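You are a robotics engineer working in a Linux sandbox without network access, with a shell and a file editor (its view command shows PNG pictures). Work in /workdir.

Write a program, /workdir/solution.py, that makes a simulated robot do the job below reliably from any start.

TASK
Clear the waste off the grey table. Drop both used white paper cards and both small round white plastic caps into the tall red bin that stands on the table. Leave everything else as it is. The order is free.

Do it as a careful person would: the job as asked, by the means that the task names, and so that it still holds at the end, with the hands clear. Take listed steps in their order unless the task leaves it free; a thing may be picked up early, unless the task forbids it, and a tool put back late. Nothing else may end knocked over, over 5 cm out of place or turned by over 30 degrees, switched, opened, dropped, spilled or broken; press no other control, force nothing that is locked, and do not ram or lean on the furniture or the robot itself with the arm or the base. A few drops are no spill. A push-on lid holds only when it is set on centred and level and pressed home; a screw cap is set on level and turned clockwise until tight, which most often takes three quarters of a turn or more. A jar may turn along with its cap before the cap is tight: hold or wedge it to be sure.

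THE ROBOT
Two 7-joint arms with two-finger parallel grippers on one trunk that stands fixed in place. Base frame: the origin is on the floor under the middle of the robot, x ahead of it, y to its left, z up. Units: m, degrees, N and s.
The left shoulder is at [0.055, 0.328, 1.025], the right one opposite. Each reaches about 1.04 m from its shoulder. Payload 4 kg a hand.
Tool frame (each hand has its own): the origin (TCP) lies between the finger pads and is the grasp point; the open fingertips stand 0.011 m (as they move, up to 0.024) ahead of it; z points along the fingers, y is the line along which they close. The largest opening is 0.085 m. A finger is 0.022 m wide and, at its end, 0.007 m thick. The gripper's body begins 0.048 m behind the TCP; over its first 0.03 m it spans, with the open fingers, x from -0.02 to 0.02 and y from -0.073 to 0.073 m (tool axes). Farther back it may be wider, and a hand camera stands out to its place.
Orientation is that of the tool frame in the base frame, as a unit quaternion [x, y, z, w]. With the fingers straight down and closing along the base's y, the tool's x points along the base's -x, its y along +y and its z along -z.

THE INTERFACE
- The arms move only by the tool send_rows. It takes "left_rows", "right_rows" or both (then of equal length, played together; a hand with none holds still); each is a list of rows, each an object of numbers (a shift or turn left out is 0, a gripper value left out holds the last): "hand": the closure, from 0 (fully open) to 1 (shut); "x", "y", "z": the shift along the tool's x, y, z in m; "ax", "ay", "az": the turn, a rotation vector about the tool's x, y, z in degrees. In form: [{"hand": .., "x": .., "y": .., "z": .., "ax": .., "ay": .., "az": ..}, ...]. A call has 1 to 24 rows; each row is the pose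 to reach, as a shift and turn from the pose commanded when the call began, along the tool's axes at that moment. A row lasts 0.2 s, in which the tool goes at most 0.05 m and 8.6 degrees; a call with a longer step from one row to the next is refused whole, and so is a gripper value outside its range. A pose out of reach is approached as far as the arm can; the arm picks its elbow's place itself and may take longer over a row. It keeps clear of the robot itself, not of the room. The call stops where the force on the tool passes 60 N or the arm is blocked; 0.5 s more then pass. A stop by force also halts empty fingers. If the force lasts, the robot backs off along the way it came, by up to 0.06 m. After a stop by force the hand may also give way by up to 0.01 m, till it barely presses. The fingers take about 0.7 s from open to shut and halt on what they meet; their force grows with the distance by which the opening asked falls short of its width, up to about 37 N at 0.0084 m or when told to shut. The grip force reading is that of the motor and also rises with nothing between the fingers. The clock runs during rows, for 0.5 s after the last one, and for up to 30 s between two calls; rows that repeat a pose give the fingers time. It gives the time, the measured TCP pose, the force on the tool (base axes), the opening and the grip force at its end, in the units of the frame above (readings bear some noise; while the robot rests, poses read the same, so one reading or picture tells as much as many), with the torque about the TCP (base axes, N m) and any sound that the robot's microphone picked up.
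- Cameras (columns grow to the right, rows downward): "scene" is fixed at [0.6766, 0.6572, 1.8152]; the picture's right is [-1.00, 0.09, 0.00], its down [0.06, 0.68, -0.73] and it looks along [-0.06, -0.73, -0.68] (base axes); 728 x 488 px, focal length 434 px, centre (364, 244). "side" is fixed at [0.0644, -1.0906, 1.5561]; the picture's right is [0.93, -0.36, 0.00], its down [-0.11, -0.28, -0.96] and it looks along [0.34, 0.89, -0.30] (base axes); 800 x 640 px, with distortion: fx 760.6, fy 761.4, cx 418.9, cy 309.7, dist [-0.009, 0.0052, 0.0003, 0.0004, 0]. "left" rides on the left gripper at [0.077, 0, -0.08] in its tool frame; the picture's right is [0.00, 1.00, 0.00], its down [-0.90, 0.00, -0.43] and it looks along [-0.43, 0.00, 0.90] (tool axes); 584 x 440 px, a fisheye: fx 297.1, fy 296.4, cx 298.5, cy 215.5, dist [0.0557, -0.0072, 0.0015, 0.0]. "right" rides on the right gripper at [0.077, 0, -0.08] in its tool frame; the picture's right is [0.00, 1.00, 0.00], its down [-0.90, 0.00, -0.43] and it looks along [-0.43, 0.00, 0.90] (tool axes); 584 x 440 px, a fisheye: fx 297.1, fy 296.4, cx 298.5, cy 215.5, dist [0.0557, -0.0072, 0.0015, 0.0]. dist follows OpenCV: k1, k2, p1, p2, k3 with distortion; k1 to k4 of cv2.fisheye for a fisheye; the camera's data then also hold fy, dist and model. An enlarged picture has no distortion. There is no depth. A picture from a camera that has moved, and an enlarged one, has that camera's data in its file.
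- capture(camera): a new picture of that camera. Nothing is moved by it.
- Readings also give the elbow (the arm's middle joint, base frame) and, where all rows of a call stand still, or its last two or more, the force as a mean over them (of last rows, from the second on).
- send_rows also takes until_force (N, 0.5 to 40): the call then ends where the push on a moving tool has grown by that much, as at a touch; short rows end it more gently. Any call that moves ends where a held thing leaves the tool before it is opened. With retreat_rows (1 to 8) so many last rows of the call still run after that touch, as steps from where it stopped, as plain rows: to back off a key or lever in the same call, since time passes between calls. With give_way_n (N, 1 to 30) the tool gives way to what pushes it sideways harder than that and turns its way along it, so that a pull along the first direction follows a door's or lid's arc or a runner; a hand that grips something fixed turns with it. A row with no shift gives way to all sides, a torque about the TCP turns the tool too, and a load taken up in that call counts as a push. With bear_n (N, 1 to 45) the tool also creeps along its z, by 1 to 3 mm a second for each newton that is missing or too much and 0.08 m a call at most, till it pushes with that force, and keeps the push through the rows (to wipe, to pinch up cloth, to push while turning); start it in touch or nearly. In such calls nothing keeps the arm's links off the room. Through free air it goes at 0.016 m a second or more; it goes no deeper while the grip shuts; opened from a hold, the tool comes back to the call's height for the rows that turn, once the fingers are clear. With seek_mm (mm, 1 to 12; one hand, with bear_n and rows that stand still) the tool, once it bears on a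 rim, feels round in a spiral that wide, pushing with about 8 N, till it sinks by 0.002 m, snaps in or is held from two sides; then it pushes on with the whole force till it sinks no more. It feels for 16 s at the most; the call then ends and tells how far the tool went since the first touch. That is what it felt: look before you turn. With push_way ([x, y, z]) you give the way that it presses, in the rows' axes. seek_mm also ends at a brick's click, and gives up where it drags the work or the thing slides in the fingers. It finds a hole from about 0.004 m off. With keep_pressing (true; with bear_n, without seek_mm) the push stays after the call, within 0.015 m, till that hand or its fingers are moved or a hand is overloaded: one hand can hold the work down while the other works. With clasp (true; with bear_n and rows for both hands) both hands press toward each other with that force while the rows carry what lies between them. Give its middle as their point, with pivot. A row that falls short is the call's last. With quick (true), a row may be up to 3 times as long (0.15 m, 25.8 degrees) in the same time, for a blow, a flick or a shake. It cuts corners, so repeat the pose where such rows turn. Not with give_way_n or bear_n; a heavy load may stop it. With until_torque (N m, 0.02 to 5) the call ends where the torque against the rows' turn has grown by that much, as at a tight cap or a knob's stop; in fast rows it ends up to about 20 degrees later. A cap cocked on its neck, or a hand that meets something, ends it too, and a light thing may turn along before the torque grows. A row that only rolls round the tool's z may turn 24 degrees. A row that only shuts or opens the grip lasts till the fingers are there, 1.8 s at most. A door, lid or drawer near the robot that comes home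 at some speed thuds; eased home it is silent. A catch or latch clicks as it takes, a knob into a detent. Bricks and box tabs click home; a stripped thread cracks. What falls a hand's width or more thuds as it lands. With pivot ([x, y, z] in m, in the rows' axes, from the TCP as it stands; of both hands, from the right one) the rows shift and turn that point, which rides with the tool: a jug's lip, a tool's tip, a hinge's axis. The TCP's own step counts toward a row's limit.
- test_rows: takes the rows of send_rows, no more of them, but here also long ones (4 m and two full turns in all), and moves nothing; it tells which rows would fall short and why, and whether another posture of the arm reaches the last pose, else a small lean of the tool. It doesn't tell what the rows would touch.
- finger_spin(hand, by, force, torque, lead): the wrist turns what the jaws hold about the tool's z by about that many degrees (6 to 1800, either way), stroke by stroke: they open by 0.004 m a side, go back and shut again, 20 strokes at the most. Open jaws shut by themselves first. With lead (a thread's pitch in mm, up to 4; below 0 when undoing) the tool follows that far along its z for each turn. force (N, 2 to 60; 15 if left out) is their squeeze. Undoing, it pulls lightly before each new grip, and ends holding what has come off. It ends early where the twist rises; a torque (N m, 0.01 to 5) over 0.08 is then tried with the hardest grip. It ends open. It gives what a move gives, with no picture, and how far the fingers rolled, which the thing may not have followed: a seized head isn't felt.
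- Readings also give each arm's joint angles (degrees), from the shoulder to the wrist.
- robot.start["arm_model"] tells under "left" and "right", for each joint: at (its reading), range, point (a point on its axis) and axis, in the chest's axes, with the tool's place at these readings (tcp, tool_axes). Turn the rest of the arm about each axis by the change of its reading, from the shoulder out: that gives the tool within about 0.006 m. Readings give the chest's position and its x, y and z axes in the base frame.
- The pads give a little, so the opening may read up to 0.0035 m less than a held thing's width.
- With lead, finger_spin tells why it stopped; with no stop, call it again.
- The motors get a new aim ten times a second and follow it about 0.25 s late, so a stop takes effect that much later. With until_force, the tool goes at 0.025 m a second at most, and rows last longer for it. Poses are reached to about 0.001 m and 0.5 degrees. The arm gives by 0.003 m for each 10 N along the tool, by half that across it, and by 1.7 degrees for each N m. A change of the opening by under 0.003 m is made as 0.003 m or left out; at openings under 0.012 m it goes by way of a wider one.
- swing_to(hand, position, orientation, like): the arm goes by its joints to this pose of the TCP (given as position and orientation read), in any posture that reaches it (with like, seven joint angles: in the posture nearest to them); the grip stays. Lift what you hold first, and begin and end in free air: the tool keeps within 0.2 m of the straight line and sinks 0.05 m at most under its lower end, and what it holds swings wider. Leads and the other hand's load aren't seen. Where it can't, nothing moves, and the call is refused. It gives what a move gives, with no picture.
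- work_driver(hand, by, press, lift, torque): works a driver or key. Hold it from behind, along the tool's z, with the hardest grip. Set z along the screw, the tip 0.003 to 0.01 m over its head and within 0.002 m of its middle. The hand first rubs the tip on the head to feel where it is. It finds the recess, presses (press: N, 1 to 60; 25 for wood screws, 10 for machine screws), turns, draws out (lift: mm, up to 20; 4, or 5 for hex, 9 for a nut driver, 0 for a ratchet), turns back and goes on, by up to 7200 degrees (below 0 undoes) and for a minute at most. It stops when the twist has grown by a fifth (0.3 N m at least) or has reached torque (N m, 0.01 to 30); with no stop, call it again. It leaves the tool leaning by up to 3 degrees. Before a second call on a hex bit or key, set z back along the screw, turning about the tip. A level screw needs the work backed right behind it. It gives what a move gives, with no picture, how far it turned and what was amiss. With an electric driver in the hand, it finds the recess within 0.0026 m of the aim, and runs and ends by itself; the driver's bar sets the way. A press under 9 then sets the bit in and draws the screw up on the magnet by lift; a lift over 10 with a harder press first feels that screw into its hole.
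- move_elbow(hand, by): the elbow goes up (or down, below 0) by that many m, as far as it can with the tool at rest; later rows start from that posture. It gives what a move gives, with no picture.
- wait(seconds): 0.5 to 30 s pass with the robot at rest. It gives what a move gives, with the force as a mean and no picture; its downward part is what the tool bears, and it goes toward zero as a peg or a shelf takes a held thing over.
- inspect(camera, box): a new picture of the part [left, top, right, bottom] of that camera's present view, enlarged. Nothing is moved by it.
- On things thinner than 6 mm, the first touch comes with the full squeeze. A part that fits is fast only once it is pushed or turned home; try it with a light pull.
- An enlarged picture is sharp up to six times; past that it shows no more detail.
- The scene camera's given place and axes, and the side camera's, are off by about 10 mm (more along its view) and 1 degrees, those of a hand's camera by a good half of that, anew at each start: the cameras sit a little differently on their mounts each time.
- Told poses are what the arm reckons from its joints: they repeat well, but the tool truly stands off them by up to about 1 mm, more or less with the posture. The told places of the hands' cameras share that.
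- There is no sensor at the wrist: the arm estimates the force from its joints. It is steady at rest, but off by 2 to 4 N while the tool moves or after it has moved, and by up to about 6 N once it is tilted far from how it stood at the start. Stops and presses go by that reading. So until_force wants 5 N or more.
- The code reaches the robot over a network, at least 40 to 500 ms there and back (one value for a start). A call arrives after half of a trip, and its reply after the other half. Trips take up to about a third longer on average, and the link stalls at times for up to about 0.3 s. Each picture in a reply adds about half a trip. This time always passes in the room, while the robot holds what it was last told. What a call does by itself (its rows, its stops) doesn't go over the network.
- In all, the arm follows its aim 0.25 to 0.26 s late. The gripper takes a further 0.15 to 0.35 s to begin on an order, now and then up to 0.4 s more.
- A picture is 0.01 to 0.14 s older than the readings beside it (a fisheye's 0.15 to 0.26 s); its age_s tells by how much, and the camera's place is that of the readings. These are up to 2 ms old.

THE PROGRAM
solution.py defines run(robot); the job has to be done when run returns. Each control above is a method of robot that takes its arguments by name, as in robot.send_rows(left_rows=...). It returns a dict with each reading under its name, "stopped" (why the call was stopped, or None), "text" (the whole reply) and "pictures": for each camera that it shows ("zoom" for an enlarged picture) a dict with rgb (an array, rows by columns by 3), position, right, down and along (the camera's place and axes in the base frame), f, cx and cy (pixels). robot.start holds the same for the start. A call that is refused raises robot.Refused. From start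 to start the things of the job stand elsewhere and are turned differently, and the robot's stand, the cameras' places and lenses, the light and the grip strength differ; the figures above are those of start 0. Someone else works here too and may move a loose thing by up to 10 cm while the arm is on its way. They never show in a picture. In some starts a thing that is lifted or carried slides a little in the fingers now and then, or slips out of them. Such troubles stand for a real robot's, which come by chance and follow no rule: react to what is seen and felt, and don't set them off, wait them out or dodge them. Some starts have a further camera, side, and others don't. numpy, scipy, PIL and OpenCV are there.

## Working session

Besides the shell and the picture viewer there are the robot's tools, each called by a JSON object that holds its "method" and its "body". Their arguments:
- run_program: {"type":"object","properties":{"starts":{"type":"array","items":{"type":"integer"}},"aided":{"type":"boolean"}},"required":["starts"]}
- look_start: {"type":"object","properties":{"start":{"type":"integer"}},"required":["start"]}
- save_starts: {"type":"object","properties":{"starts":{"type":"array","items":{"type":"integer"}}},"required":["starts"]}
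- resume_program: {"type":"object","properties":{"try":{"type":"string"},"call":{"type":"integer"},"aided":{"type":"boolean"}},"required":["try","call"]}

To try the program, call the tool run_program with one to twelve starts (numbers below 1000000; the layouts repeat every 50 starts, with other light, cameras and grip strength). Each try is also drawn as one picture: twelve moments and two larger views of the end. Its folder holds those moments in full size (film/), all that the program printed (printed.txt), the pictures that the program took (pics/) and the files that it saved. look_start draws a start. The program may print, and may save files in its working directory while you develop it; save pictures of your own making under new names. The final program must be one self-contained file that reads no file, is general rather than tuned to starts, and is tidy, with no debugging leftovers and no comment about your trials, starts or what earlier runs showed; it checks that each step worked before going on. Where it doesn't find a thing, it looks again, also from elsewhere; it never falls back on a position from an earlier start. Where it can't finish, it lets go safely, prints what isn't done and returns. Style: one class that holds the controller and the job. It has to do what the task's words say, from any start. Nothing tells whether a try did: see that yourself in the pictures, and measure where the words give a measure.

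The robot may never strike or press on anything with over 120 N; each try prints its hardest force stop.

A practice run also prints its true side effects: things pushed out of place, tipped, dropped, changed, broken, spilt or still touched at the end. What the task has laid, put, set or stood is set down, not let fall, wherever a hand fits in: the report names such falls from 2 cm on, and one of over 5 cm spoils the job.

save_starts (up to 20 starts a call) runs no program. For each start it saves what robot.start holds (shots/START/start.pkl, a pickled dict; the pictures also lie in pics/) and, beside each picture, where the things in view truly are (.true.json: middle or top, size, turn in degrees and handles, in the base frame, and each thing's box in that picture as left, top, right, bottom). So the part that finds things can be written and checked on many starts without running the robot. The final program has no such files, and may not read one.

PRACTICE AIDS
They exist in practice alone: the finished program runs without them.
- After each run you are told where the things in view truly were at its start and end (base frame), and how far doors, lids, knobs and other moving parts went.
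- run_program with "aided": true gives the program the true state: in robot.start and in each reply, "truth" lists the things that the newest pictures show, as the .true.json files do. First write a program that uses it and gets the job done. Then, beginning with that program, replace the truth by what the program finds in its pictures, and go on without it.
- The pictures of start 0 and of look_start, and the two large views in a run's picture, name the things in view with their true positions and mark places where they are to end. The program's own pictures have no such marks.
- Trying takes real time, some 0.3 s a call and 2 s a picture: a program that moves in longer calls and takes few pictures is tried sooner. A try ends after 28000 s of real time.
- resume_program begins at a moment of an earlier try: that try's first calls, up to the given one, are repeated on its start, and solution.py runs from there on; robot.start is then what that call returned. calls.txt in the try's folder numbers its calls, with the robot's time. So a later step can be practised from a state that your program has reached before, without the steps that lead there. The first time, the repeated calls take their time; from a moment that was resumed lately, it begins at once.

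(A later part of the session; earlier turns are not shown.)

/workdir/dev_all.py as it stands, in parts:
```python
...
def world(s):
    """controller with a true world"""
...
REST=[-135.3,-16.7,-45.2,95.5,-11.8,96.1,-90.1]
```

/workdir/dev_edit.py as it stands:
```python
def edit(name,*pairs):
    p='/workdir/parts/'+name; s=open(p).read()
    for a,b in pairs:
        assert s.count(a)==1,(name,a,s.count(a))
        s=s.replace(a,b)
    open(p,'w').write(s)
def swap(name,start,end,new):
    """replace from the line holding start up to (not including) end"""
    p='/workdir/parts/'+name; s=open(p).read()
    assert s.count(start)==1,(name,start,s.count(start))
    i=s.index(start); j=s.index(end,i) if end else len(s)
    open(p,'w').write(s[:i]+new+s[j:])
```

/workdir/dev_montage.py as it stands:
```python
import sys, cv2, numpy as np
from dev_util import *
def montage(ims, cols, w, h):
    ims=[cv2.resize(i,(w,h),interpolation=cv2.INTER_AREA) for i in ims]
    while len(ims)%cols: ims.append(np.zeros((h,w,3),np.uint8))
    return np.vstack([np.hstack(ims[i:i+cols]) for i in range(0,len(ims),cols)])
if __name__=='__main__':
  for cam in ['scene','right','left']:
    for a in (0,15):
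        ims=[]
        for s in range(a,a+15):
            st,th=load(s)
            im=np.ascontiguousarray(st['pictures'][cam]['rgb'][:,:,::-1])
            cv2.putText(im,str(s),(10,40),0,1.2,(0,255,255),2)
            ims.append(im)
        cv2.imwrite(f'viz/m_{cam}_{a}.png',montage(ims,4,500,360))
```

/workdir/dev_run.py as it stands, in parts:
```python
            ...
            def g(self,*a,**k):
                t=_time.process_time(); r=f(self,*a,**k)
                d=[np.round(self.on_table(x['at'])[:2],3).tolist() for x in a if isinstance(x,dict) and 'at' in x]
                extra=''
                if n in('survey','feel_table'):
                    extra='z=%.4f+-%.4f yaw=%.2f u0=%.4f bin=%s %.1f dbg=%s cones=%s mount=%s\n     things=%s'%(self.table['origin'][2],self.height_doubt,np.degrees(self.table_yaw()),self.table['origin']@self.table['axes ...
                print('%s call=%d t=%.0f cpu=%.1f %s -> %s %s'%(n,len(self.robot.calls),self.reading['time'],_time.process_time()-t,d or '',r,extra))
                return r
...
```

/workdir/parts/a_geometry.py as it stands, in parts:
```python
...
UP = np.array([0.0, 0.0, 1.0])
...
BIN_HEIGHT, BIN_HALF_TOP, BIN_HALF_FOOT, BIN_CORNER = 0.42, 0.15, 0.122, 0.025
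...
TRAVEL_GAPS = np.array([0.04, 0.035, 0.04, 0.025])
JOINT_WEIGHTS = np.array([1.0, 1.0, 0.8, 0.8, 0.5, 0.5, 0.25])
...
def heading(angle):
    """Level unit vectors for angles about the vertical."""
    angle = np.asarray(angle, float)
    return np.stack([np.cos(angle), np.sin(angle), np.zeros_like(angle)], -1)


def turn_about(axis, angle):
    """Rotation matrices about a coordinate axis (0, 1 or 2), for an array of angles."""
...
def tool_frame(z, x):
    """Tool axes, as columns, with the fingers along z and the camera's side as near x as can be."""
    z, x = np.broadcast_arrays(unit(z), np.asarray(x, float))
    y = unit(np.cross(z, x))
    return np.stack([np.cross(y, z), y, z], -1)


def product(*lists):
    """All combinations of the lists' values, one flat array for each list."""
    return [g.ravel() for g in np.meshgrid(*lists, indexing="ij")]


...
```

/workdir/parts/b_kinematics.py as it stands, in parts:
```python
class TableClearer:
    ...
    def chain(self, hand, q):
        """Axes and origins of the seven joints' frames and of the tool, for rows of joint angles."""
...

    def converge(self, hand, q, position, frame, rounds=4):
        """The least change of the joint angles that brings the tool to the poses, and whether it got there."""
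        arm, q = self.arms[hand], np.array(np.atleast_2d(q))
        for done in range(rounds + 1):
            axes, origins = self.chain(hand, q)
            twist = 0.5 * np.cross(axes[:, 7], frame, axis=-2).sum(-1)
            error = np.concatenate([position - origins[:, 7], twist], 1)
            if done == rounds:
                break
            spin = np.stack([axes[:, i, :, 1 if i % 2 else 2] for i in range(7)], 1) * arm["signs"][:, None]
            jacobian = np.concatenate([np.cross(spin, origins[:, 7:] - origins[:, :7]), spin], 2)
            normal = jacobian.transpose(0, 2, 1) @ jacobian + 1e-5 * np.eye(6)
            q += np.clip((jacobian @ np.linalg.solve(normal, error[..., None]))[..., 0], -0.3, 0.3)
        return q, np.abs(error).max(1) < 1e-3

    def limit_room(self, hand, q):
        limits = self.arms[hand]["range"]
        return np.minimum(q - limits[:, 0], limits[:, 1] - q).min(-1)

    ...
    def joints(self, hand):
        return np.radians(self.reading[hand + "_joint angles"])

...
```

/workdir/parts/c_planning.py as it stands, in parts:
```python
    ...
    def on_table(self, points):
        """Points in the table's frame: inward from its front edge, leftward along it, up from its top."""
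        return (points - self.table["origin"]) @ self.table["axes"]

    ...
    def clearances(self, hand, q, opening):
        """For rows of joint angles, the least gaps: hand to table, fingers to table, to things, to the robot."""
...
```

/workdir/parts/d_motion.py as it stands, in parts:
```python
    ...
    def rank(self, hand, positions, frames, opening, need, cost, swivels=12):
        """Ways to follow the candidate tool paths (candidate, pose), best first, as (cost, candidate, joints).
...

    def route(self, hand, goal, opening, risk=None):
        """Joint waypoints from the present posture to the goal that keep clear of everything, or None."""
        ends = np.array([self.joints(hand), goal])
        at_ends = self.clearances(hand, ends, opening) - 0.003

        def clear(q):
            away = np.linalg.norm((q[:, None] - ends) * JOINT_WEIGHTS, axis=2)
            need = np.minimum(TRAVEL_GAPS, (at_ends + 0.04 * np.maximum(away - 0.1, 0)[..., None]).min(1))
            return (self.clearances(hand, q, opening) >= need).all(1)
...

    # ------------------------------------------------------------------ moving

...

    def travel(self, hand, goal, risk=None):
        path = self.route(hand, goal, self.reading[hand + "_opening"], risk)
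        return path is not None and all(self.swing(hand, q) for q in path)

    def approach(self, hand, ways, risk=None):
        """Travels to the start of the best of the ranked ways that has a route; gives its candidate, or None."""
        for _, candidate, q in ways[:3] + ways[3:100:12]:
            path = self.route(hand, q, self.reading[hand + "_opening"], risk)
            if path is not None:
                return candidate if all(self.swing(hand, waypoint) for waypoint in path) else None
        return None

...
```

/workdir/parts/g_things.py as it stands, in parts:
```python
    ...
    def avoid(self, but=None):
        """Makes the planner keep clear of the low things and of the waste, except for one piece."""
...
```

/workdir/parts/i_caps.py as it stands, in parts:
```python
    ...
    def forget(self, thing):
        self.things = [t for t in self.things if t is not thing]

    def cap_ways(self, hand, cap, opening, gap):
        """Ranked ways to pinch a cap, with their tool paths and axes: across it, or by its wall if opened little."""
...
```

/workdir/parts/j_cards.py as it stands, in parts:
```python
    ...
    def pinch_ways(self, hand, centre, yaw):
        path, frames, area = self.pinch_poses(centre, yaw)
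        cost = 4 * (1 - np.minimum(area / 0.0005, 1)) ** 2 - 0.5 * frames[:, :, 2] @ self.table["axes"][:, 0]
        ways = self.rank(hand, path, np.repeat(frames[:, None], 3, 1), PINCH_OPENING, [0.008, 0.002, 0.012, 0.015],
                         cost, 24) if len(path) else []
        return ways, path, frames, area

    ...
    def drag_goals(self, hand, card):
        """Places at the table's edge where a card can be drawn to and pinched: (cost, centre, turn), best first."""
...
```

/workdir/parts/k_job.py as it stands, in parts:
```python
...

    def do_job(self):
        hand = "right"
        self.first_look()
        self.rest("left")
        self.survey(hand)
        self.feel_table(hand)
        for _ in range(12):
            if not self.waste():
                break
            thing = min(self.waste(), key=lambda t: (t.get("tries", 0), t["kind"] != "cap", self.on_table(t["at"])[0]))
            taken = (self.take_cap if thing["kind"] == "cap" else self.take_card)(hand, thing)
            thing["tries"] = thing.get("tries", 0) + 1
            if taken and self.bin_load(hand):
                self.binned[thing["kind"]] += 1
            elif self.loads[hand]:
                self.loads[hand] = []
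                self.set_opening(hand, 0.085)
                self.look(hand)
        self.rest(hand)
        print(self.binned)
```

```bash
cd /workdir && cat parts/g_things.py; cat runs/007_start3/printed.txt | cut -c1-330 | head -80
```

```text
    # ------------------------------------------------------------------ finding the caps

    def find_caps(self, view):
        """The caps in a view: thin bright rings of the size of a cap's rim, at its height."""
        step, pad = 0.0015, 18
        white, grid = self.level_map(view, "white", step, CAP_HEIGHT, 0.02)
        rows, columns = white.shape
        white = np.pad(white, pad, constant_values=np.nan)
        crest = cv2.dilate(white, cv2.getStructuringElement(cv2.MORPH_CROSS, (3, 3)))
        score = np.zeros((rows, columns), np.float32)
        for way in heading(np.arange(20) * np.pi / 10):
            rim, inner, outer = (layer[i:i + rows, j:j + columns] for layer, radius in
                                 ((crest, CAP_RIM), (white, CAP_RIM - 0.0045), (white, CAP_RIM + 0.006))
                                 for i, j, _ in [np.round(way * radius / step).astype(int) + pad])
            for weight, beside in ((0.65, inner), (0.35, outer)):
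                score += weight / 20 * np.nan_to_num(np.clip((rim - beside) / 0.06 - 1, -1, 1))
        caps = []
        for _ in range(6):
            i, j = np.unravel_index(score.argmax(), score.shape)
            if score[i, j] < 0.2:
                break
            cv2.circle(score, (int(j), int(i)), 16, 0, -1)
            caps.append(self.fit_cap(view, grid[i, j]))
        return [cap for cap in caps if cap]

    def fit_cap(self, view, centre):
        """Fits a cap's rim to the bright crest near a guess; None unless the picture bears it out."""
        ways = heading(np.arange(36) * np.pi / 18)
        pixel = 1.4 * np.linalg.norm(on_level(view, project(view, centre)[0] + 0.5, centre[2]) - centre)
        steps, radius = np.linspace(-0.005, 0.005, 41), CAP_RIM
        for reach in (0.003, 0.002):
            white, clear = self.look_at(view, "white", centre + (radius + steps)[:, None, None] * ways)
            rise = white[8:-4] - 0.75 * white[:-12] - 0.25 * white[12:]
            rise[np.abs(steps[8:-4]) > reach] = -1
            top = rise.argmax(0) + 8
            contrast = white[top, np.arange(36)] - white[:8].min(0)
            good = clear.all(0) & (contrast > 0.06) & (np.abs(steps[top]) < reach - 1e-4)
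            if good.sum() < 14:
                return None
            system, weight = np.column_stack([ways[:, :2], np.ones(36)]), good.astype(float)
            for _ in range(5):
                change = np.linalg.lstsq(system * weight[:, None], steps[top] * weight, rcond=None)[0]
                miss = steps[top] - system @ change
                weight = good / np.sqrt(1 + (miss / (0.0002 + 0.25 * pixel)) ** 2)
            centre, radius = centre + [*change[:2], 0], radius + change[2]
        fits, visible = (good & (np.abs(miss) < 0.0004 + 0.3 * pixel)).sum(), clear.all(0).sum()
        inside, rim, around = (np.median(self.look_at(view, "log", centre + r * ways)[0], 0)
                               for r in (0.008, radius, 0.034))
        if (fits < max(18, 0.66 * visible) or abs(radius - CAP_RIM) > 0.001 + 0.9 * pixel or pixel > 0.003
                or (rim - around).mean() < -0.2 or (rim - inside).mean() < 0.04 or np.ptp(inside - around) > 0.18):
            return None
        return {"kind": "cap", "at": centre - CAP_HEIGHT * UP, "view": view, "middle": project(view, centre)[0],
                "pixel": pixel, "share": fits / 36}

    # ------------------------------------------------------------------ finding what else stands on the table

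    def circle_votes(self, views, grid, radius, height):
        """For each place of the grid, how much edge the views show on a level circle above it."""
        corner, step = self.on_table(grid[0, 0]), np.linalg.norm(grid[1, 0] - grid[0, 0])
        sectors = np.zeros((12,) + grid.shape[:2], np.float32)
        for view in views:
            places, along, lengths = self.edges_on_level(view, self.table["origin"][2] + height)
            votes = np.zeros_like(sectors)
            for inward in (np.cross(UP, along), np.cross(along, UP)):
                i, j = np.round((self.on_table(places + radius * inward) - corner)[:, :2].T / step).astype(int)
                k = np.floor(np.arctan2(inward[:, 1], inward[:, 0]) * 6 / np.pi).astype(int) % 12
                inside = (i >= 0) & (i < grid.shape[0]) & (j >= 0) & (j < grid.shape[1])
                np.add.at(votes, (k[inside], i[inside], j[inside]), np.minimum(lengths[inside], 0.003))
            sectors += np.clip(9 * ndimage.uniform_filter(votes, (1, 3, 3)) / (0.25 * radius), 0, 1)
        return ndimage.gaussian_filter(np.sqrt(sectors).mean(0) ** 2, 1)

    def find_bottle(self, views):
        """The foot of the bottle, a round body under a red top, or None."""
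        grid = self.table_grid(0.003)
        top, red_votes = grid + UP * (BOTTLE_HEIGHT - 0.006), np.zeros(grid.shape[:2])
        for view in views:
            red, clear = self.look_at(view, "red", top)
            disc, wide = (cv2.blur(red.astype(np.float32), (size, size)) for size in (9, 23))
            red_votes += clear * (1.3 * (disc - wide) - 0.5 * (1 - disc))
        body = sum(self.circle_votes(views, grid, BOTTLE_RADIUS, height) for height in (0.003, 0.125))
        total = (red_votes + np.minimum(body, 3 * red_votes)) * (self.bin_distance(top) > 0.025)
        best = np.unravel_index(total.argmax(), total.shape)
        self.dbg = [total.max(), (total * (np.linalg.norm(grid - grid[best], axis=-1) > 0.04)).max()]
        return grid[best] if total.max() > 1.5 else None

    def find_jug(self, views):
        """The foot of the clear jug, where the circles of its rim and its bottom gather most edge, or None."""
        grid = self.table_grid(0.003)
        total = self.circle_votes(views, grid, JUG_RADIUS, JUG_HEIGHT) + self.circle_votes(views, grid, JUG_FOOT, 0.002)
        total *= self.bin_distance(grid + 0.05 * UP) > JUG_FOOT
        best = np.unravel_index(total.argmax(), total.shape)
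        self.dbg += [total.max(), (total * (np.linalg.norm(grid - grid[best], axis=-1) > 0.04)).max()]
        return grid[best] if total.max() > 1.5 else None

    def find_handle(self, views, foot):
        """The directions in which the jug's handle may stand out."""
        ways = heading(np.arange(72) * np.pi / 36)
        bar = np.array([(0.075, 0.125), (0.088, 0.12)] + [(JUG_HANDLE, z) for z in (0.1, 0.08, 0.06, 0.045)])
        points = foot + bar[:, :1, None] * ways + bar[:, 1:, None] * UP
        hits, looks = np.zeros(points.shape[:2]), np.zeros(points.shape[:2])
        for view in views:
            near, clear = self.look_at(view, "off edge", points)
            reach = 0.009 * view["f"] / np.linalg.norm(points - view["position"], axis=-1)
            for share in (0.0, 0.5, 1.0):
                passing = on_level(view, project(view, points)[0], foot[2] + share * JUG_HEIGHT)
                clear &= np.linalg.norm((passing - foot)[..., :2], axis=-1) > JUG_FOOT + 0.012 * share + 0.01
            hits, looks = hits + clear * (near < reach), looks + clear
        share = ndimage.uniform_filter1d((hits.sum(0) + 1.5) / (looks.sum(0) + 3), 3, mode="wrap")
        return ways[share > min(share.max() - 0.06, 0.8)]

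    def find_clutter(self, views):
        """Points on the low things that stand on the table besides the waste, and above what is still unseen."""
        grid = np.stack([self.table_grid(0.005, height) for height in (0.008, 0.025, 0.042, 0.059, 0.076)])
        hits, looks = np.zeros(grid.shape[:-1]), np.zeros(grid.shape[:-1])
        other = self.bin_distance(grid[0]) > 0.025
        for centre, _, radii in self.tall_things:
            other &= np.linalg.norm((grid[0] - centre)[..., :2], axis=-1) > max(radii) + 0.018
        for view in views:
            white, clear = self.look_at(view, "white", grid)
            if clear[0].any():
                pixels = project(view, grid)[0]
                steep, sunk = (sample(cv2.morphologyEx(view["white"], kind, np.ones((size, size), np.uint8)), pixels)
                               for kind, size in ((cv2.MORPH_GRADIENT, 5), (cv2.MORPH_BLACKHAT, 45)))
                dark = white < np.median(white[0][clear[0]]) - 0.25
                hits, looks = hits + clear * ((steep > 0.35) | dark & (sunk > 0.6)), looks + clear
            for seen in view["seen"]:
                other &= self.waste_distance(seen, grid[0]) > 0.012
        solid = (hits >= 2) & (hits > 0.78 * looks)
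        solid[0] = ndimage.binary_opening(solid[0] & other & (self.on_table(grid[0])[..., 0] > 0.02), np.ones((2, 2)))
        for level in range(1, len(solid)):
            solid[level] &= ndimage.binary_dilation(solid[level - 1])
        unseen = ndimage.binary_opening(other & (looks[0] < 2), np.ones((7, 7)))
        return np.vstack([grid[solid], grid[2::2, ::3, ::3][:, unseen[::3, ::3]].reshape(-1, 3)])

    @staticmethod
    def waste_distance(thing, points):
        """Level distance from points to a card or a cap."""
        if thing["kind"] == "cap":
            return np.linalg.norm((points - thing["at"])[..., :2], axis=-1) - CAP_RADIUS
        return box_distance(((points - thing["at"]) @ turn_about(2, thing["yaw"]))[..., :2], -CARD_HALF, CARD_HALF)

    def map_obstacles(self):
        """Works out from all the close views where the things stand that have to be left alone."""
        views = [v for v in self.views if v["tool"] is not None]
        bottle, jug = self.find_bottle(views), self.find_jug(views)
        self.tall_things = [(foot, *shape) for foot, shape in ((bottle, BOTTLE_SHAPE), (jug, JUG_SHAPE)) if foot is not None]
        points = []
        if jug is not None:
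            ways = self.find_handle(views, jug)
            bars = [(JUG_HANDLE + 0.003, z) for z in np.arange(0.035, 0.13, 0.015)] + [(0.075, 0.127), (-0.07, 0.142)]
            points = [jug + out * ways + z * UP for out, z in bars]
        self.fixed_points = np.vstack(points + [self.find_clutter(views)])
        self.avoid()
        return bottle is not None and jug is not None

    def avoid(self, but=None):
        """Makes the planner keep clear of the low things and of the waste, except for one piece."""
        points = [self.fixed_points]
        for thing in self.waste():
            if thing is not but and thing["kind"] == "cap":
                points.append(thing["at"] + CAP_RIM * heading(np.arange(12) * np.pi / 6) + (CAP_HEIGHT - 0.005) * UP)
            elif thing is not but:
                points.append(thing["at"] + card_border(8, 5)[0] @ turn_about(2, thing["yaw"]).T - 0.012 * UP)
        points = np.vstack(points)
        self.low_things = cKDTree(points) if len(points) else None
rest call=1 t=6 cpu=0.0  -> True 
   view gain 0.335 [ 0.12 -0.27  0.31]
   view gain 0.23 [ 0.04 -0.15  0.38]
   view gain 0.128 [-0.01  0.16  0.31]
   view gain 0.105 [ 0.33 -0.33  0.32]
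   view gain 0.077 [ 0.12 -0.38  0.34]
   view gain 0.081 [0.08 0.15 0.28]
survey call=26 t=66 cpu=9.5  -> None z=0.8403+-0.0015 yaw=0.01 u0=0.4513 bin=[ 0.797 -0.047] -8.6 dbg=[5.4 0.6 4.3 1.4] cones=[[0.769, -0.303], [0.586, -0.435]] mount=[ 0.0028  0.0057 -0.0025 -0.0061  0.0019 -0.    ]
     things=[('card', [0.53, 0.098], 2.0), ('card', [0.53, -0.062], 2.0), ('cap', [0.519, -0.249], 2.0), ('cap', [0.62, -0.266], 2.0), ('card', [0.901, -0.671], 0.7)]
  [32 send_rows r] t=85.0 p=[0.6914, -0.5643, 0.8642] F=[-2.2, 0.4, 1.5] op=0.0000 g=24 q=[-11, 62, 30, 41, -26, 82, 31] stop=stopped in row 10 (right hand): the force on the tool changed by as much as was asked; the commanded pose now lies on the row's line, as far along as the tool got 
feel_table call=33 t=87 cpu=1.9  -> None z=0.8396+-0.0005 yaw=0.01 u0=0.4513 bin=[ 0.796 -0.047] -8.7 dbg=[5.3 0.6 4.3 1.4] cones=[[0.769, -0.303], [0.586, -0.435]] mount=[ 0.0027  0.0057 -0.0021 -0.006   0.0021 -0.0001]
     things=[('card', [0.53, 0.099], 2.0), ('card', [0.531, -0.062], 2.0), ('cap', [0.519, -0.249], 2.0), ('cap', [0.62, -0.266], 2.0), ('card', [0.902, -0.671], 0.7)]
seen_again call=38 t=99 cpu=0.2 [[0.068, -0.25]] -> True 
seen_again call=41 t=103 cpu=0.2 [[0.068, -0.25]] -> True 
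take_cap call=44 t=110 cpu=2.8 [[0.068, -0.25]] -> True 
bin_load call=44 t=110 cpu=0.0  -> False 
seen_again call=52 t=126 cpu=0.2 [[0.169, -0.268]] -> True 
seen_again call=55 t=130 cpu=0.1 [[0.168, -0.268]] -> True 
take_cap call=58 t=138 cpu=2.6 [[0.168, -0.268]] -> True 
bin_load call=58 t=138 cpu=0.0  -> False 
seen_again call=68 t=162 cpu=0.2 [[0.079, -0.061]] -> True 
  [70 send_rows r] t=166.9 p=[0.5313, -0.0602, 0.8569] F=[-0.9, 0.4, 1.1] op=0.0756 g=0 q=[4, 53, -51, 80, 42, 67, 124] stop=stopped in row 7 (right hand): the force on the tool changed by as much as was asked; the commanded pose now lies on the row's line, as far along as the tool got 
  [72 send_rows r] t=171.6 p=[0.4687, -0.0613, 0.8968] F=[-2.6, 0.2, 0.0] op=0.0752 g=0 q=[5, 42, -47, 90, 33, 63, 94] stop=stopped in row 3 (right hand): the held thing left the tool; the commanded pose is now the measured one 
seen_again call=75 t=174 cpu=0.2 [[0.023, -0.061]] -> True 
drag_card call=75 t=174 cpu=2.4 [[0.023, -0.061]] -> True 
take_card call=86 t=196 cpu=2.9 [[0.023, -0.061]] -> True 
  [swing_to] REFUSED it found no way there; nothing moved
bin_load call=92 t=239 cpu=34.2  -> False 
seen_again call=101 t=260 cpu=0.2 [[0.079, 0.098]] -> True 
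  [103 send_rows r] t=265.1 p=[0.5294, 0.0987, 0.857] F=[-2.4, 0.4, 2.6] op=0.0752 g=1 q=[63, 62, 57, 57, -48, 82, -18] stop=stopped in row 7 (right hand): the force on the tool changed by as much as was asked; the commanded pose now lies on the row's line, as far along as the tool got 
  [105 send_rows r] t=270.0 p=[0.4727, 0.0992, 0.8878] F=[-1.4, -0.1, -0.4] op=0.0749 g=0 q=[69, 53, 52, 67, -40, 77, 9] stop=stopped in row 3 (right hand): the held thing left the tool; the commanded pose is now the measured one 
seen_again call=108 t=273 cpu=0.2 [[0.025, 0.098]] -> True 
drag_card call=108 t=273 cpu=2.2 [[0.025, 0.098]] -> True 
take_card call=120 t=299 cpu=2.6 [[0.025, 0.098]] -> True 
  [swing_to] REFUSED it found no way there; nothing moved
bin_load call=123 t=316 cpu=10.2  -> False 
rest call=130 t=330 cpu=0.0  -> True 
{'cap': 0, 'card': 0}
```

View /workdir/start0/pics/000_scene.png

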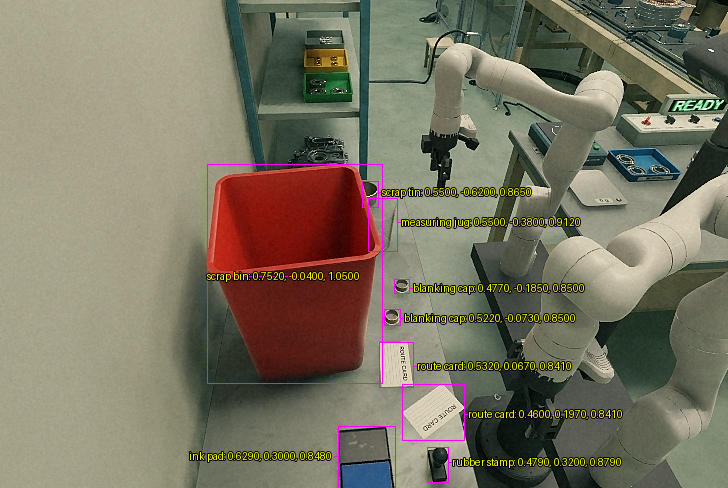

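```bash
cd /workdir && cat dev_edit.py dev_f2.py && python - <<'E'
from dev_edit import *
swap('b_kinematics','    def converge(','    def limit_room','''    def converge(self, hand, q, position, frame=None, rounds=4):
        """The least change of the joint angles that brings the tool to the poses, and whether it got there."""
        arm, q = self.arms[hand], np.array(np.atleast_2d(q))
        size = 3 if frame is None else 6
        for done in range(rounds + 1):
            axes, origins = self.chain(hand, q)
            error = position - origins[:, 7]
            if frame is not None:
                error = np.concatenate([error, 0.5 * np.cross(axes[:, 7], frame, axis=-2).sum(-1)], 1)
            if done == rounds:
                break
            spin = np.stack([axes[:, i, :, 1 if i % 2 else 2] for i in range(7)], 1) * arm["signs"][:, None]
            jacobian = np.concatenate([np.cross(spin, origins[:, 7:] - origins[:, :7]), spin], 2)[..., :size]
            normal = jacobian.transpose(0, 2, 1) @ jacobian + 1e-5 * np.eye(size)
            q += np.clip((jacobian @ np.linalg.solve(normal, error[..., None]))[..., 0], -0.3, 0.3)
        return q, np.abs(error).max(1) < 1e-3

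''')
E
grep -n "converge(" parts/*.py; sed -n 1,60p parts/b_kinematics.py | grep -n "def "
```

```text
def edit(name,*pairs):
    p='/workdir/parts/'+name; s=open(p).read()
    for a,b in pairs:
        assert s.count(a)==1,(name,a,s.count(a))
        s=s.replace(a,b)
    open(p,'w').write(s)
def swap(name,start,end,new):
    """replace from the line holding start up to (not including) end"""
    p='/workdir/parts/'+name; s=open(p).read()
    assert s.count(start)==1,(name,start,s.count(start))
    i=s.index(start); j=s.index(end,i) if end else len(s)
    open(p,'w').write(s[:i]+new+s[j:])
from dev_all import *
import dev_all
st,calls=pickle.load(open('runs/006_start1/calls.pkl','rb')); dev_all.REST[:]=calls[-2][2]['left_joint angles']; print(dev_all.REST)
for s in (1,6,8,11,12,21,25,27):
    T,th=world(s); out=[]
    for t in T.things:
        if t['kind']!='cap': continue
        r=[]
        for op,gap in((0.066,0.015),(0.056,0.008),(0.016,0.01),(0.016,0.004)):
            w,p,f=T.cap_ways('right',t,op,gap); r.append(len(w))
            if len(w)>20: break
        if len(r)>1: out.append((T.on_table(t['at'])[:2].round(3).tolist(),r,(f[w[0][1]][:,2]@T.table['axes']).round(2).tolist() if w else None))
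    if out: print(s,out)
parts/b_kinematics.py:50:    def converge(self, hand, q, position, frame, rounds=4):
parts/b_kinematics.py:94:        q, there = self.converge(hand, q, positions[index], frames[index], 3)
parts/d_motion.py:25:            moved, there = self.converge(hand, q, positions[index, step], frames[index, step], 3)
5:    def __init__(self, robot):
23:    def arm_model(self, hand):
38:    def chain(self, hand, q):
50:    def converge(self, hand, q, position, frame, rounds=4):Traceback (most recent call last):
  File "<stdin>", line 2, in <module>
  File "/workdir/dev_edit.py", line 9, in swap
    p='/workdir/parts/'+name; s=open(p).read()
                                ~~~~^^^
FileNotFoundError: [Errno 2] No such file or directory: '/workdir/parts/b_kinematics'
```

```bash
cd /workdir && sed -i "s#p='/workdir/parts/'+name;#p='/workdir/parts/'+name.replace('.py','')+'.py';#" dev_edit.py && python - <<'E'
from dev_edit import *
swap('b_kinematics','    def converge(','    def limit_room','''    def converge(self, hand, q, position, frame=None, rounds=4):
        """The least change of the joint angles that brings the tool to the poses, and whether it got there."""
        arm, q = self.arms[hand], np.array(np.atleast_2d(q))
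        size = 3 if frame is None else 6
        for done in range(rounds + 1):
            axes, origins = self.chain(hand, q)
            error = position - origins[:, 7]
            if frame is not None:
                error = np.concatenate([error, 0.5 * np.cross(axes[:, 7], frame, axis=-2).sum(-1)], 1)
            if done == rounds:
                break
            spin = np.stack([axes[:, i, :, 1 if i % 2 else 2] for i in range(7)], 1) * arm["signs"][:, None]
            jacobian = np.concatenate([np.cross(spin, origins[:, 7:] - origins[:, :7]), spin], 2)[..., :size]
            normal = jacobian.transpose(0, 2, 1) @ jacobian + 1e-5 * np.eye(size)
            q += np.clip((jacobian @ np.linalg.solve(normal, error[..., None]))[..., 0], -0.3, 0.3)
        return q, np.abs(error).max(1) < 1e-3

''')
swap('d_motion','    def route(','    # ------------------------------------------------------------------ moving','''    def passable(self, hand, q, ends):
        """Which postures keep the travelling gaps; close to the ends of a move, the gaps found there will do."""
        gaps = self.clearances(hand, np.vstack([ends, q]), self.reading[hand + "_opening"])
        away = np.linalg.norm((q[:, None] - ends) * JOINT_WEIGHTS, axis=2)
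        need = (gaps[:len(ends)] - 0.003 + 0.04 * np.maximum(away - 0.1, 0)[..., None]).min(1)
        return (gaps[len(ends):] >= np.minimum(TRAVEL_GAPS, need)).all(1)

    def line_passable(self, hand, a, b, ends):
        q = np.linspace(a, b, int(np.linalg.norm((a - b) * JOINT_WEIGHTS) / 0.025) + 3)
        return self.passable(hand, q[::6], ends).all() and self.passable(hand, q, ends).all()

    def route(self, hand, goal):
        """Joint waypoints from the present posture to the goal that keep clear of everything, or None."""
        ends, limits = np.array([self.joints(hand), goal]), self.arms[hand]["range"]
        if self.line_passable(hand, *ends, ends):
            return [goal]
        for count, spread in ((150, 0.5), (300, 1.0)):
            share = np.clip(self.random.uniform(-0.25, 1.25, (count * 6, 1)), 0, 1)
            q = ends[0] + share * (ends[1] - ends[0])
            q += self.random.normal(size=q.shape) * self.random.uniform(0.1, spread, share.shape)
            q = np.clip(q, limits[:, 0] + 0.1, limits[:, 1] - 0.1)
            nodes = np.vstack([ends, q[self.passable(hand, q, ends)][:count]])
            costs = 0.15 + np.linalg.norm((nodes[:, None] - nodes) * JOINT_WEIGHTS, axis=2)
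            checked = np.zeros(costs.shape, bool)
            for _ in range(count):
                reach, before = csgraph.dijkstra(costs, indices=0, return_predecessors=True)
                if not np.isfinite(reach[1]):
                    break
                path = [1]
                while path[0]:
                    path.insert(0, before[path[0]])
                fresh = [(a, b) for a, b in zip(path, path[1:]) if not checked[a, b]]
                if not fresh:
                    return list(nodes[path[1:]])
                for a, b in fresh:
                    checked[a, b] = checked[b, a] = True
                    if not self.line_passable(hand, nodes[a], nodes[b], ends):
                        costs[a, b] = costs[b, a] = np.inf
        return None

''')
edit('d_motion',('''    def travel(self, hand, goal, risk=None):
        path = self.route(hand, goal, self.reading[hand + "_opening"], risk)''','''    def travel(self, hand, goal):
        path = self.route(hand, goal)'''),
('def approach(self, hand, ways, risk=None):','def approach(self, hand, ways):'),
('path = self.route(hand, q, self.reading[hand + "_opening"], risk)','path = self.route(hand, q)'))
open('parts/k_carry.py','w').write('''
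    # ------------------------------------------------------------------ carrying to the bin

    def load_place(self, hand, q):
        """Where the middle of the load is, for rows of joint angles."""
        axes, origins = self.chain(hand, q)
        return origins[:, 7] + axes[:, 7] @ np.mean(self.loads[hand], 0)[:3]

    def fall_risk(self, places):
        """How bad a slip would be at these places: a load should stay above bare table or the bin."""
        below = places - self.on_table(places)[..., 2:] * UP
        risk = 3 * np.clip((0.1 - self.on_table(places)[..., 0]) / 0.1, 0, 2) ** 2
        for centre, _, radii in self.tall_things:
            risk += 2 * np.clip((max(radii) + 0.06 - np.linalg.norm(below - centre, axis=-1)) / 0.04, 0, 1)
        if self.low_things is not None:
            risk += np.clip(1 - self.low_things.query(below, distance_upper_bound=0.06)[0] / 0.06, 0, 1)
        return risk

    def drop_ways(self, hand):
        """Ranked ways to lower the load into the bin's mouth, the fingers closing about level, with their paths."""
        toward = self.bin["foot"] - self.arms[hand]["points"][1]
        toward = np.arctan2(toward[1], toward[0])
        way, pitch, roll, short, rise = product(
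            toward + np.radians([-40, -20, 0, 20, 40]), np.radians([15, 27, 40]),
            np.radians([-35, 0, 35, 145, 180, 215]), (0.0, 0.035, 0.06), (0.0, 0.035))
        z = heading(way) * np.cos(pitch)[:, None] - UP * np.sin(pitch)[:, None]
        frames = tool_frame(z, UP) @ turn_about(2, roll)
        load = self.bin["foot"] + UP * (BIN_HEIGHT + rise[:, None]) - short[:, None] * heading(toward)
        low = load - frames @ np.mean(self.loads[hand], 0)[:3]
        path = np.stack([low + (np.ptp(self.loads[hand], 0)[:3].max() / 2 + 0.075 - rise[:, None]) * UP, low], 1)
        cost = 0.15 * (1 - np.cos(roll)) + 0.3 * np.abs(np.sin(roll)) + 8 * short + 8 * rise - 0.5 * pitch
        need = [0.04, 0.04, 0.022, 0.025]
        return self.rank(hand, path, np.repeat(frames[:, None], 2, 1), 0.06, need, cost), path, frames

    def carry_route(self, hand, ways, count=500):
        """Waypoints that take the load up beside the bin and over to the start of one of the ways, and that way."""
        start, draw = self.joints(hand), self.random.uniform
        costs, goals = np.array([way[0] for way in ways]), np.array([way[2] for way in ways])
        order = np.argsort(costs + 0.6 * np.linalg.norm((goals - start) * JOINT_WEIGHTS, axis=1))
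        pick = order[(draw(0, 1, count) ** 3 * len(order)).astype(int)]
        begin, end = self.load_place(hand, start), self.load_place(hand, goals[pick])
        low = begin + draw((-0.06, -0.1, 0.0), (0.16, 0.1, 0.25), (count, 3)) @ self.table["axes"].T
        high = low + draw(-0.08, 0.08, (count, 3))
        high[:, 2] = end[:, 2] + draw(0, 0.15, count)
        t = np.array([0.12, 0.33, 0.55, 0.76])[:, None, None]
        places = (1 - t) ** 3 * begin + 3 * t * (1 - t) * ((1 - t) * low + t * high) + t ** 3 * end
        q = (start + t ** draw(0.7, 2.2, (count, 1)) * (goals[pick] - start)).reshape(-1, 7)
        for _ in range(3):
            offset = self.chain(hand, q)[1][:, 7] - self.load_place(hand, q)
            q = self.converge(hand, q, places.reshape(-1, 3) + offset, rounds=2)[0]
        paths = np.stack([np.tile(start, (count, 1)), *q.reshape(-1, count, 7), goals[pick]], 1)
        steps = np.diff(paths, axis=1)
        dense = (paths[:, :-1, None] + steps[:, :, None] * np.array([[0.5], [1.0]])).reshape(count, -1, 7)
        load = self.load_place(hand, dense.reshape(-1, 7)).reshape(count, -1, 3)
        total = (costs[pick] + 0.6 * np.linalg.norm(steps * JOINT_WEIGHTS, axis=2).sum(1)
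                 + 2 * np.linalg.norm(np.diff(load, axis=1), axis=2).sum(1) + 2 * self.fall_risk(load).mean(1))
        good = (self.limit_room(hand, paths[:, 1:]) > 0.07).all(1) & (paths[:, 1:, 3] > 0.2).all(1)
        for i in np.flatnonzero(good)[np.argsort(total[good])]:
            if (self.passable(hand, dense[i], start[None]).all()
                    and all(self.line_passable(hand, a, b, start[None]) for a, b in zip(paths[i], paths[i, 1:]))):
                return list(paths[i, 1:]), ways[pick[i]][1]
        return None, None
''')
E
git init -q 2>/dev/null; mv parts/k_job.py parts/l_job.py
cat > dev_k2.py <<'E'
from dev_all import *
import dev_all,sys
st,calls=pickle.load(open('runs/006_start1/calls.pkl','rb')); dev_all.REST[:]=calls[-2][2]['left_joint angles']
H='right'
def put(T,q,op): T.reading['right_joint angles']=np.degrees(q).tolist(); T.reading['right_opening']=op
def carry(T,tag):
    t=time.time(); w,p,f=T.drop_ways(H)
    if not w: print('   ',tag,'NO DROP'); return
    path,c=T.carry_route(H,w)
    if path is None: print('   ',tag,len(w),'NO ROUTE %.1f'%(time.time()-t)); return
    P=np.array([T.joints(H)]+path); L=T.on_table(T.load_place(H,P))
    print('   ',tag,len(w),'%.1fs'%(time.time()-t),'len %.1f'%np.linalg.norm(np.diff(P,axis=0)*JOINT_WEIGHTS,axis=1).sum(),'u',L[:,0].round(2),'z',L[:,2].round(2),'off %.2f'%np.linalg.norm((T.load_place(H,P[-1])-T.bin['foot'])[0,:2]),'risk %.1f'%T.fall_risk(T.load_place(H,P[1:])).mean())
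for s in map(int,sys.argv[1:]):
    T,th=world(s); print(s,T.on_table(T.bin['foot']).round(2)); q0=T.joints(H)
    for thing in sorted(T.things,key=lambda t:t['kind']):
        put(T,q0,0.085); T.loads[H]=[]
        if thing['kind']=='cap':
            for op,gap in((0.066,0.015),(0.056,0.008),(0.016,0.01),(0.016,0.004)):
                w,p,f=T.cap_ways(H,thing,op,gap)
                if w: break
            if not w: print('   cap no way'); continue
            put(T,w[0][2],0.0367); T.forget(thing); T.loads[H]=[(0,0,0.016,0.028)]; T.avoid(); carry(T,'cap')
        else:
            T.avoid(but=thing); g=T.drag_goals(H,thing)
            if not g: print('   card no goal'); continue
            thing.update(at=g[0][1],yaw=thing['yaw']+g[0][2]); w,p,f,a=T.pinch_ways(H,thing['at'],thing['yaw']); c=w[0][1]
            grasp,frame=p[c][2],f[c]; q=T.converge(H,w[0][2],grasp+0.07*UP,frame,8)[0][0]; put(T,q,0.0024); T.forget(thing)
            x,y=product((-0.042,0,0.042),(-0.019,0.019)); T.loads[H]=[(*c,0.029) for c in (thing['at']+np.column_stack([x,y,0*x])@turn_about(2,thing['yaw']).T-grasp)@frame]
            T.avoid(); carry(T,'card')
E
python dev_k2.py 0 1 3 8 12 2>&1 | cut -c1-200; nproc
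```

```text
0 [ 0.35 -0.04  0.  ]
Traceback (most recent call last):
  File "/workdir/dev_k2.py", line 22, in <module>
    put(T,w[0][2],0.0367); T.forget(thing); T.loads[H]=[(0,0,0.016,0.028)]; T.avoid(); carry(T,'cap')
                                                                                       ~~~~~^^^^^^^^^
  File "/workdir/dev_k2.py", line 9, in carry
    path,c=T.carry_route(H,w)
           ~~~~~~~~~~~~~^^^^^
  File "<string>", line 1504, in carry_route
TypeError: TableClearer.fall_risk() missing 1 required positional argument: 'q'
2
```

```bash
cd /workdir && python - <<'E'
from dev_edit import *
swap('l_job','    def fall_risk(','    def do_job','')
E
python dev_k2.py 0 1 3 8 12 2>&1 | cut -c1-200
```

```text
0 [ 0.35 -0.04  0.  ]
    cap 2761 0.6s len 1.5 u [0.12 0.1  0.09 0.11 0.18 0.35] z [0.1  0.17 0.31 0.44 0.51 0.49] off 0.00 risk 0.0
    cap 2761 0.6s len 1.7 u [0.08 0.07 0.07 0.11 0.18 0.35] z [0.1  0.16 0.29 0.43 0.52 0.49] off 0.00 risk 0.1
    card 1939 NO ROUTE 1.1
    card 1425 NO ROUTE 0.5
1 [0.31 0.01 0.  ]
    cap 2068 0.5s len 1.5 u [0.08 0.12 0.17 0.21 0.24 0.31] z [0.1  0.17 0.31 0.44 0.52 0.49] off 0.00 risk 0.0
    cap 2068 0.5s len 1.2 u [0.39 0.42 0.45 0.45 0.41 0.31] z [0.1  0.18 0.3  0.42 0.49 0.49] off 0.00 risk 0.0
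    card 1753 1.0s len 3.2 u [0.02 0.02 0.02 0.04 0.11 0.28] z [0.07 0.14 0.29 0.43 0.52 0.54] off 0.04 risk 1.2
    card 622 0.6s len 2.2 u [0.02 0.01 0.01 0.04 0.11 0.28] z [0.07 0.14 0.28 0.44 0.54 0.54] off 0.04 risk 1.1
3 [ 0.35 -0.04  0.  ]
    cap 1611 0.4s len 1.5 u [0.07 0.08 0.08 0.11 0.18 0.35] z [0.1  0.17 0.3  0.43 0.51 0.49] off 0.00 risk 0.1
    cap 1611 0.5s len 1.3 u [0.16 0.18 0.2  0.22 0.26 0.35] z [0.1  0.17 0.31 0.44 0.51 0.49] off 0.00 risk 0.0
    card 1679 0.9s len 2.4 u [0.02 0.03 0.04 0.07 0.14 0.32] z [0.07 0.11 0.25 0.41 0.53 0.54] off 0.04 risk 0.6
    card 430 0.5s len 2.1 u [0.02 0.02 0.04 0.07 0.14 0.29] z [0.07 0.12 0.26 0.42 0.52 0.54] off 0.06 risk 0.6
8 [ 0.4  -0.02  0.  ]
    cap 3971 0.6s len 1.7 u [0.12 0.13 0.14 0.17 0.24 0.4 ] z [0.1  0.17 0.3  0.43 0.51 0.49] off 0.00 risk 0.0
    cap 3971 0.6s len 0.8 u [0.39 0.42 0.45 0.46 0.45 0.4 ] z [0.1  0.13 0.25 0.4  0.5  0.49] off 0.00 risk 0.0
    card 4167 0.9s len 2.0 u [0.03 0.06 0.11 0.17 0.25 0.4 ] z [0.07 0.15 0.29 0.43 0.52 0.54] off 0.00 risk 0.1
    card 3877 0.8s len 2.5 u [0.02 0.05 0.09 0.13 0.22 0.4 ] z [0.07 0.13 0.28 0.44 0.55 0.54] off 0.00 risk 0.1
12 [ 0.32 -0.11  0.  ]
    cap 3593 NO ROUTE 1.0
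    cap 3593 0.5s len 1.2 u [0.32 0.35 0.4  0.42 0.4  0.32] z [0.1  0.19 0.34 0.47 0.53 0.49] off 0.00 risk 0.0
    card 4335 0.9s len 4.2 u [0.02 0.01 0.01 0.04 0.12 0.29] z [0.07 0.16 0.31 0.45 0.54 0.54] off 0.04 risk 1.1
    card 3066 0.6s len 3.2 u [0.03 0.01 0.01 0.04 0.12 0.29] z [0.07 0.15 0.31 0.47 0.56 0.54] off 0.04 risk 1.2
```

```bash
cd /workdir && cat > dev_k3.py <<'E'
src=open('dev_k2.py').read()
src=src.replace("if path is None: print(","if path is None: diag(T,w); print(").replace("def carry(","""def diag(T,w):
    q=T.joints(H); print('      start',np.degrees(q).round(),T.clearances(H,q,0.0).round(3))
    G=np.array([x[2] for x in w]); d=np.linalg.norm((G-q)*JOINT_WEIGHTS,axis=1); print('      nearest goals',np.degrees(G[np.argsort(d)[:2]]).round().tolist(),np.sort(d)[:2].round(2))
    print('      goal gaps',np.percentile(T.clearances(H,G,0.0),[10,50,90],axis=0).round(3).tolist())
def carry(""")
exec(src)
E
python dev_k3.py 0 12 2>&1 | cut -c1-200 | grep -B3 "NO ROUTE"
```

```text
      start [ 80.  66. -16.  94. 104. 100. 113.] [[0.043 0.063 0.021 0.03 ]]
      nearest goals [[50.0, 27.0, -1.0, 47.0, 69.0, 73.0, 146.0], [30.0, 33.0, -49.0, 46.0, 99.0, 88.0, 145.0]] [1.17 1.33]
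      goal gaps [[0.312, 0.537, 0.085, 0.093], [0.37, 0.546, 0.1, 0.139], [0.433, 0.553, 0.11, 0.139]]
    card 1939 NO ROUTE 1.6
      start [-104.  -65.  165.  100.   84.  106.  -76.] [[0.042 0.063 0.131 0.053]]
      nearest goals [[-161.0, -28.0, 124.0, 52.0, 97.0, 85.0, 76.0], [-154.0, -31.0, 129.0, 44.0, 98.0, 86.0, 115.0]] [1.63 1.64]
      goal gaps [[0.317, 0.522, 0.07, 0.101], [0.368, 0.569, 0.086, 0.139], [0.428, 0.577, 0.108, 0.139]]
    card 1425 NO ROUTE 0.7
--
      start [-108.   69. -110.  105.   80.   97.  108.] [[0.071 0.088 0.026 0.139]]
      nearest goals [[-98.0, 56.0, -148.0, 91.0, 81.0, 85.0, 111.0], [-98.0, 45.0, -141.0, 95.0, 88.0, 89.0, 89.0]] [0.65 0.67]
      goal gaps [[0.288, 0.482, 0.07, 0.129], [0.369, 0.482, 0.079, 0.139], [0.419, 0.483, 0.104, 0.139]]
    cap 3593 NO ROUTE 1.2
```

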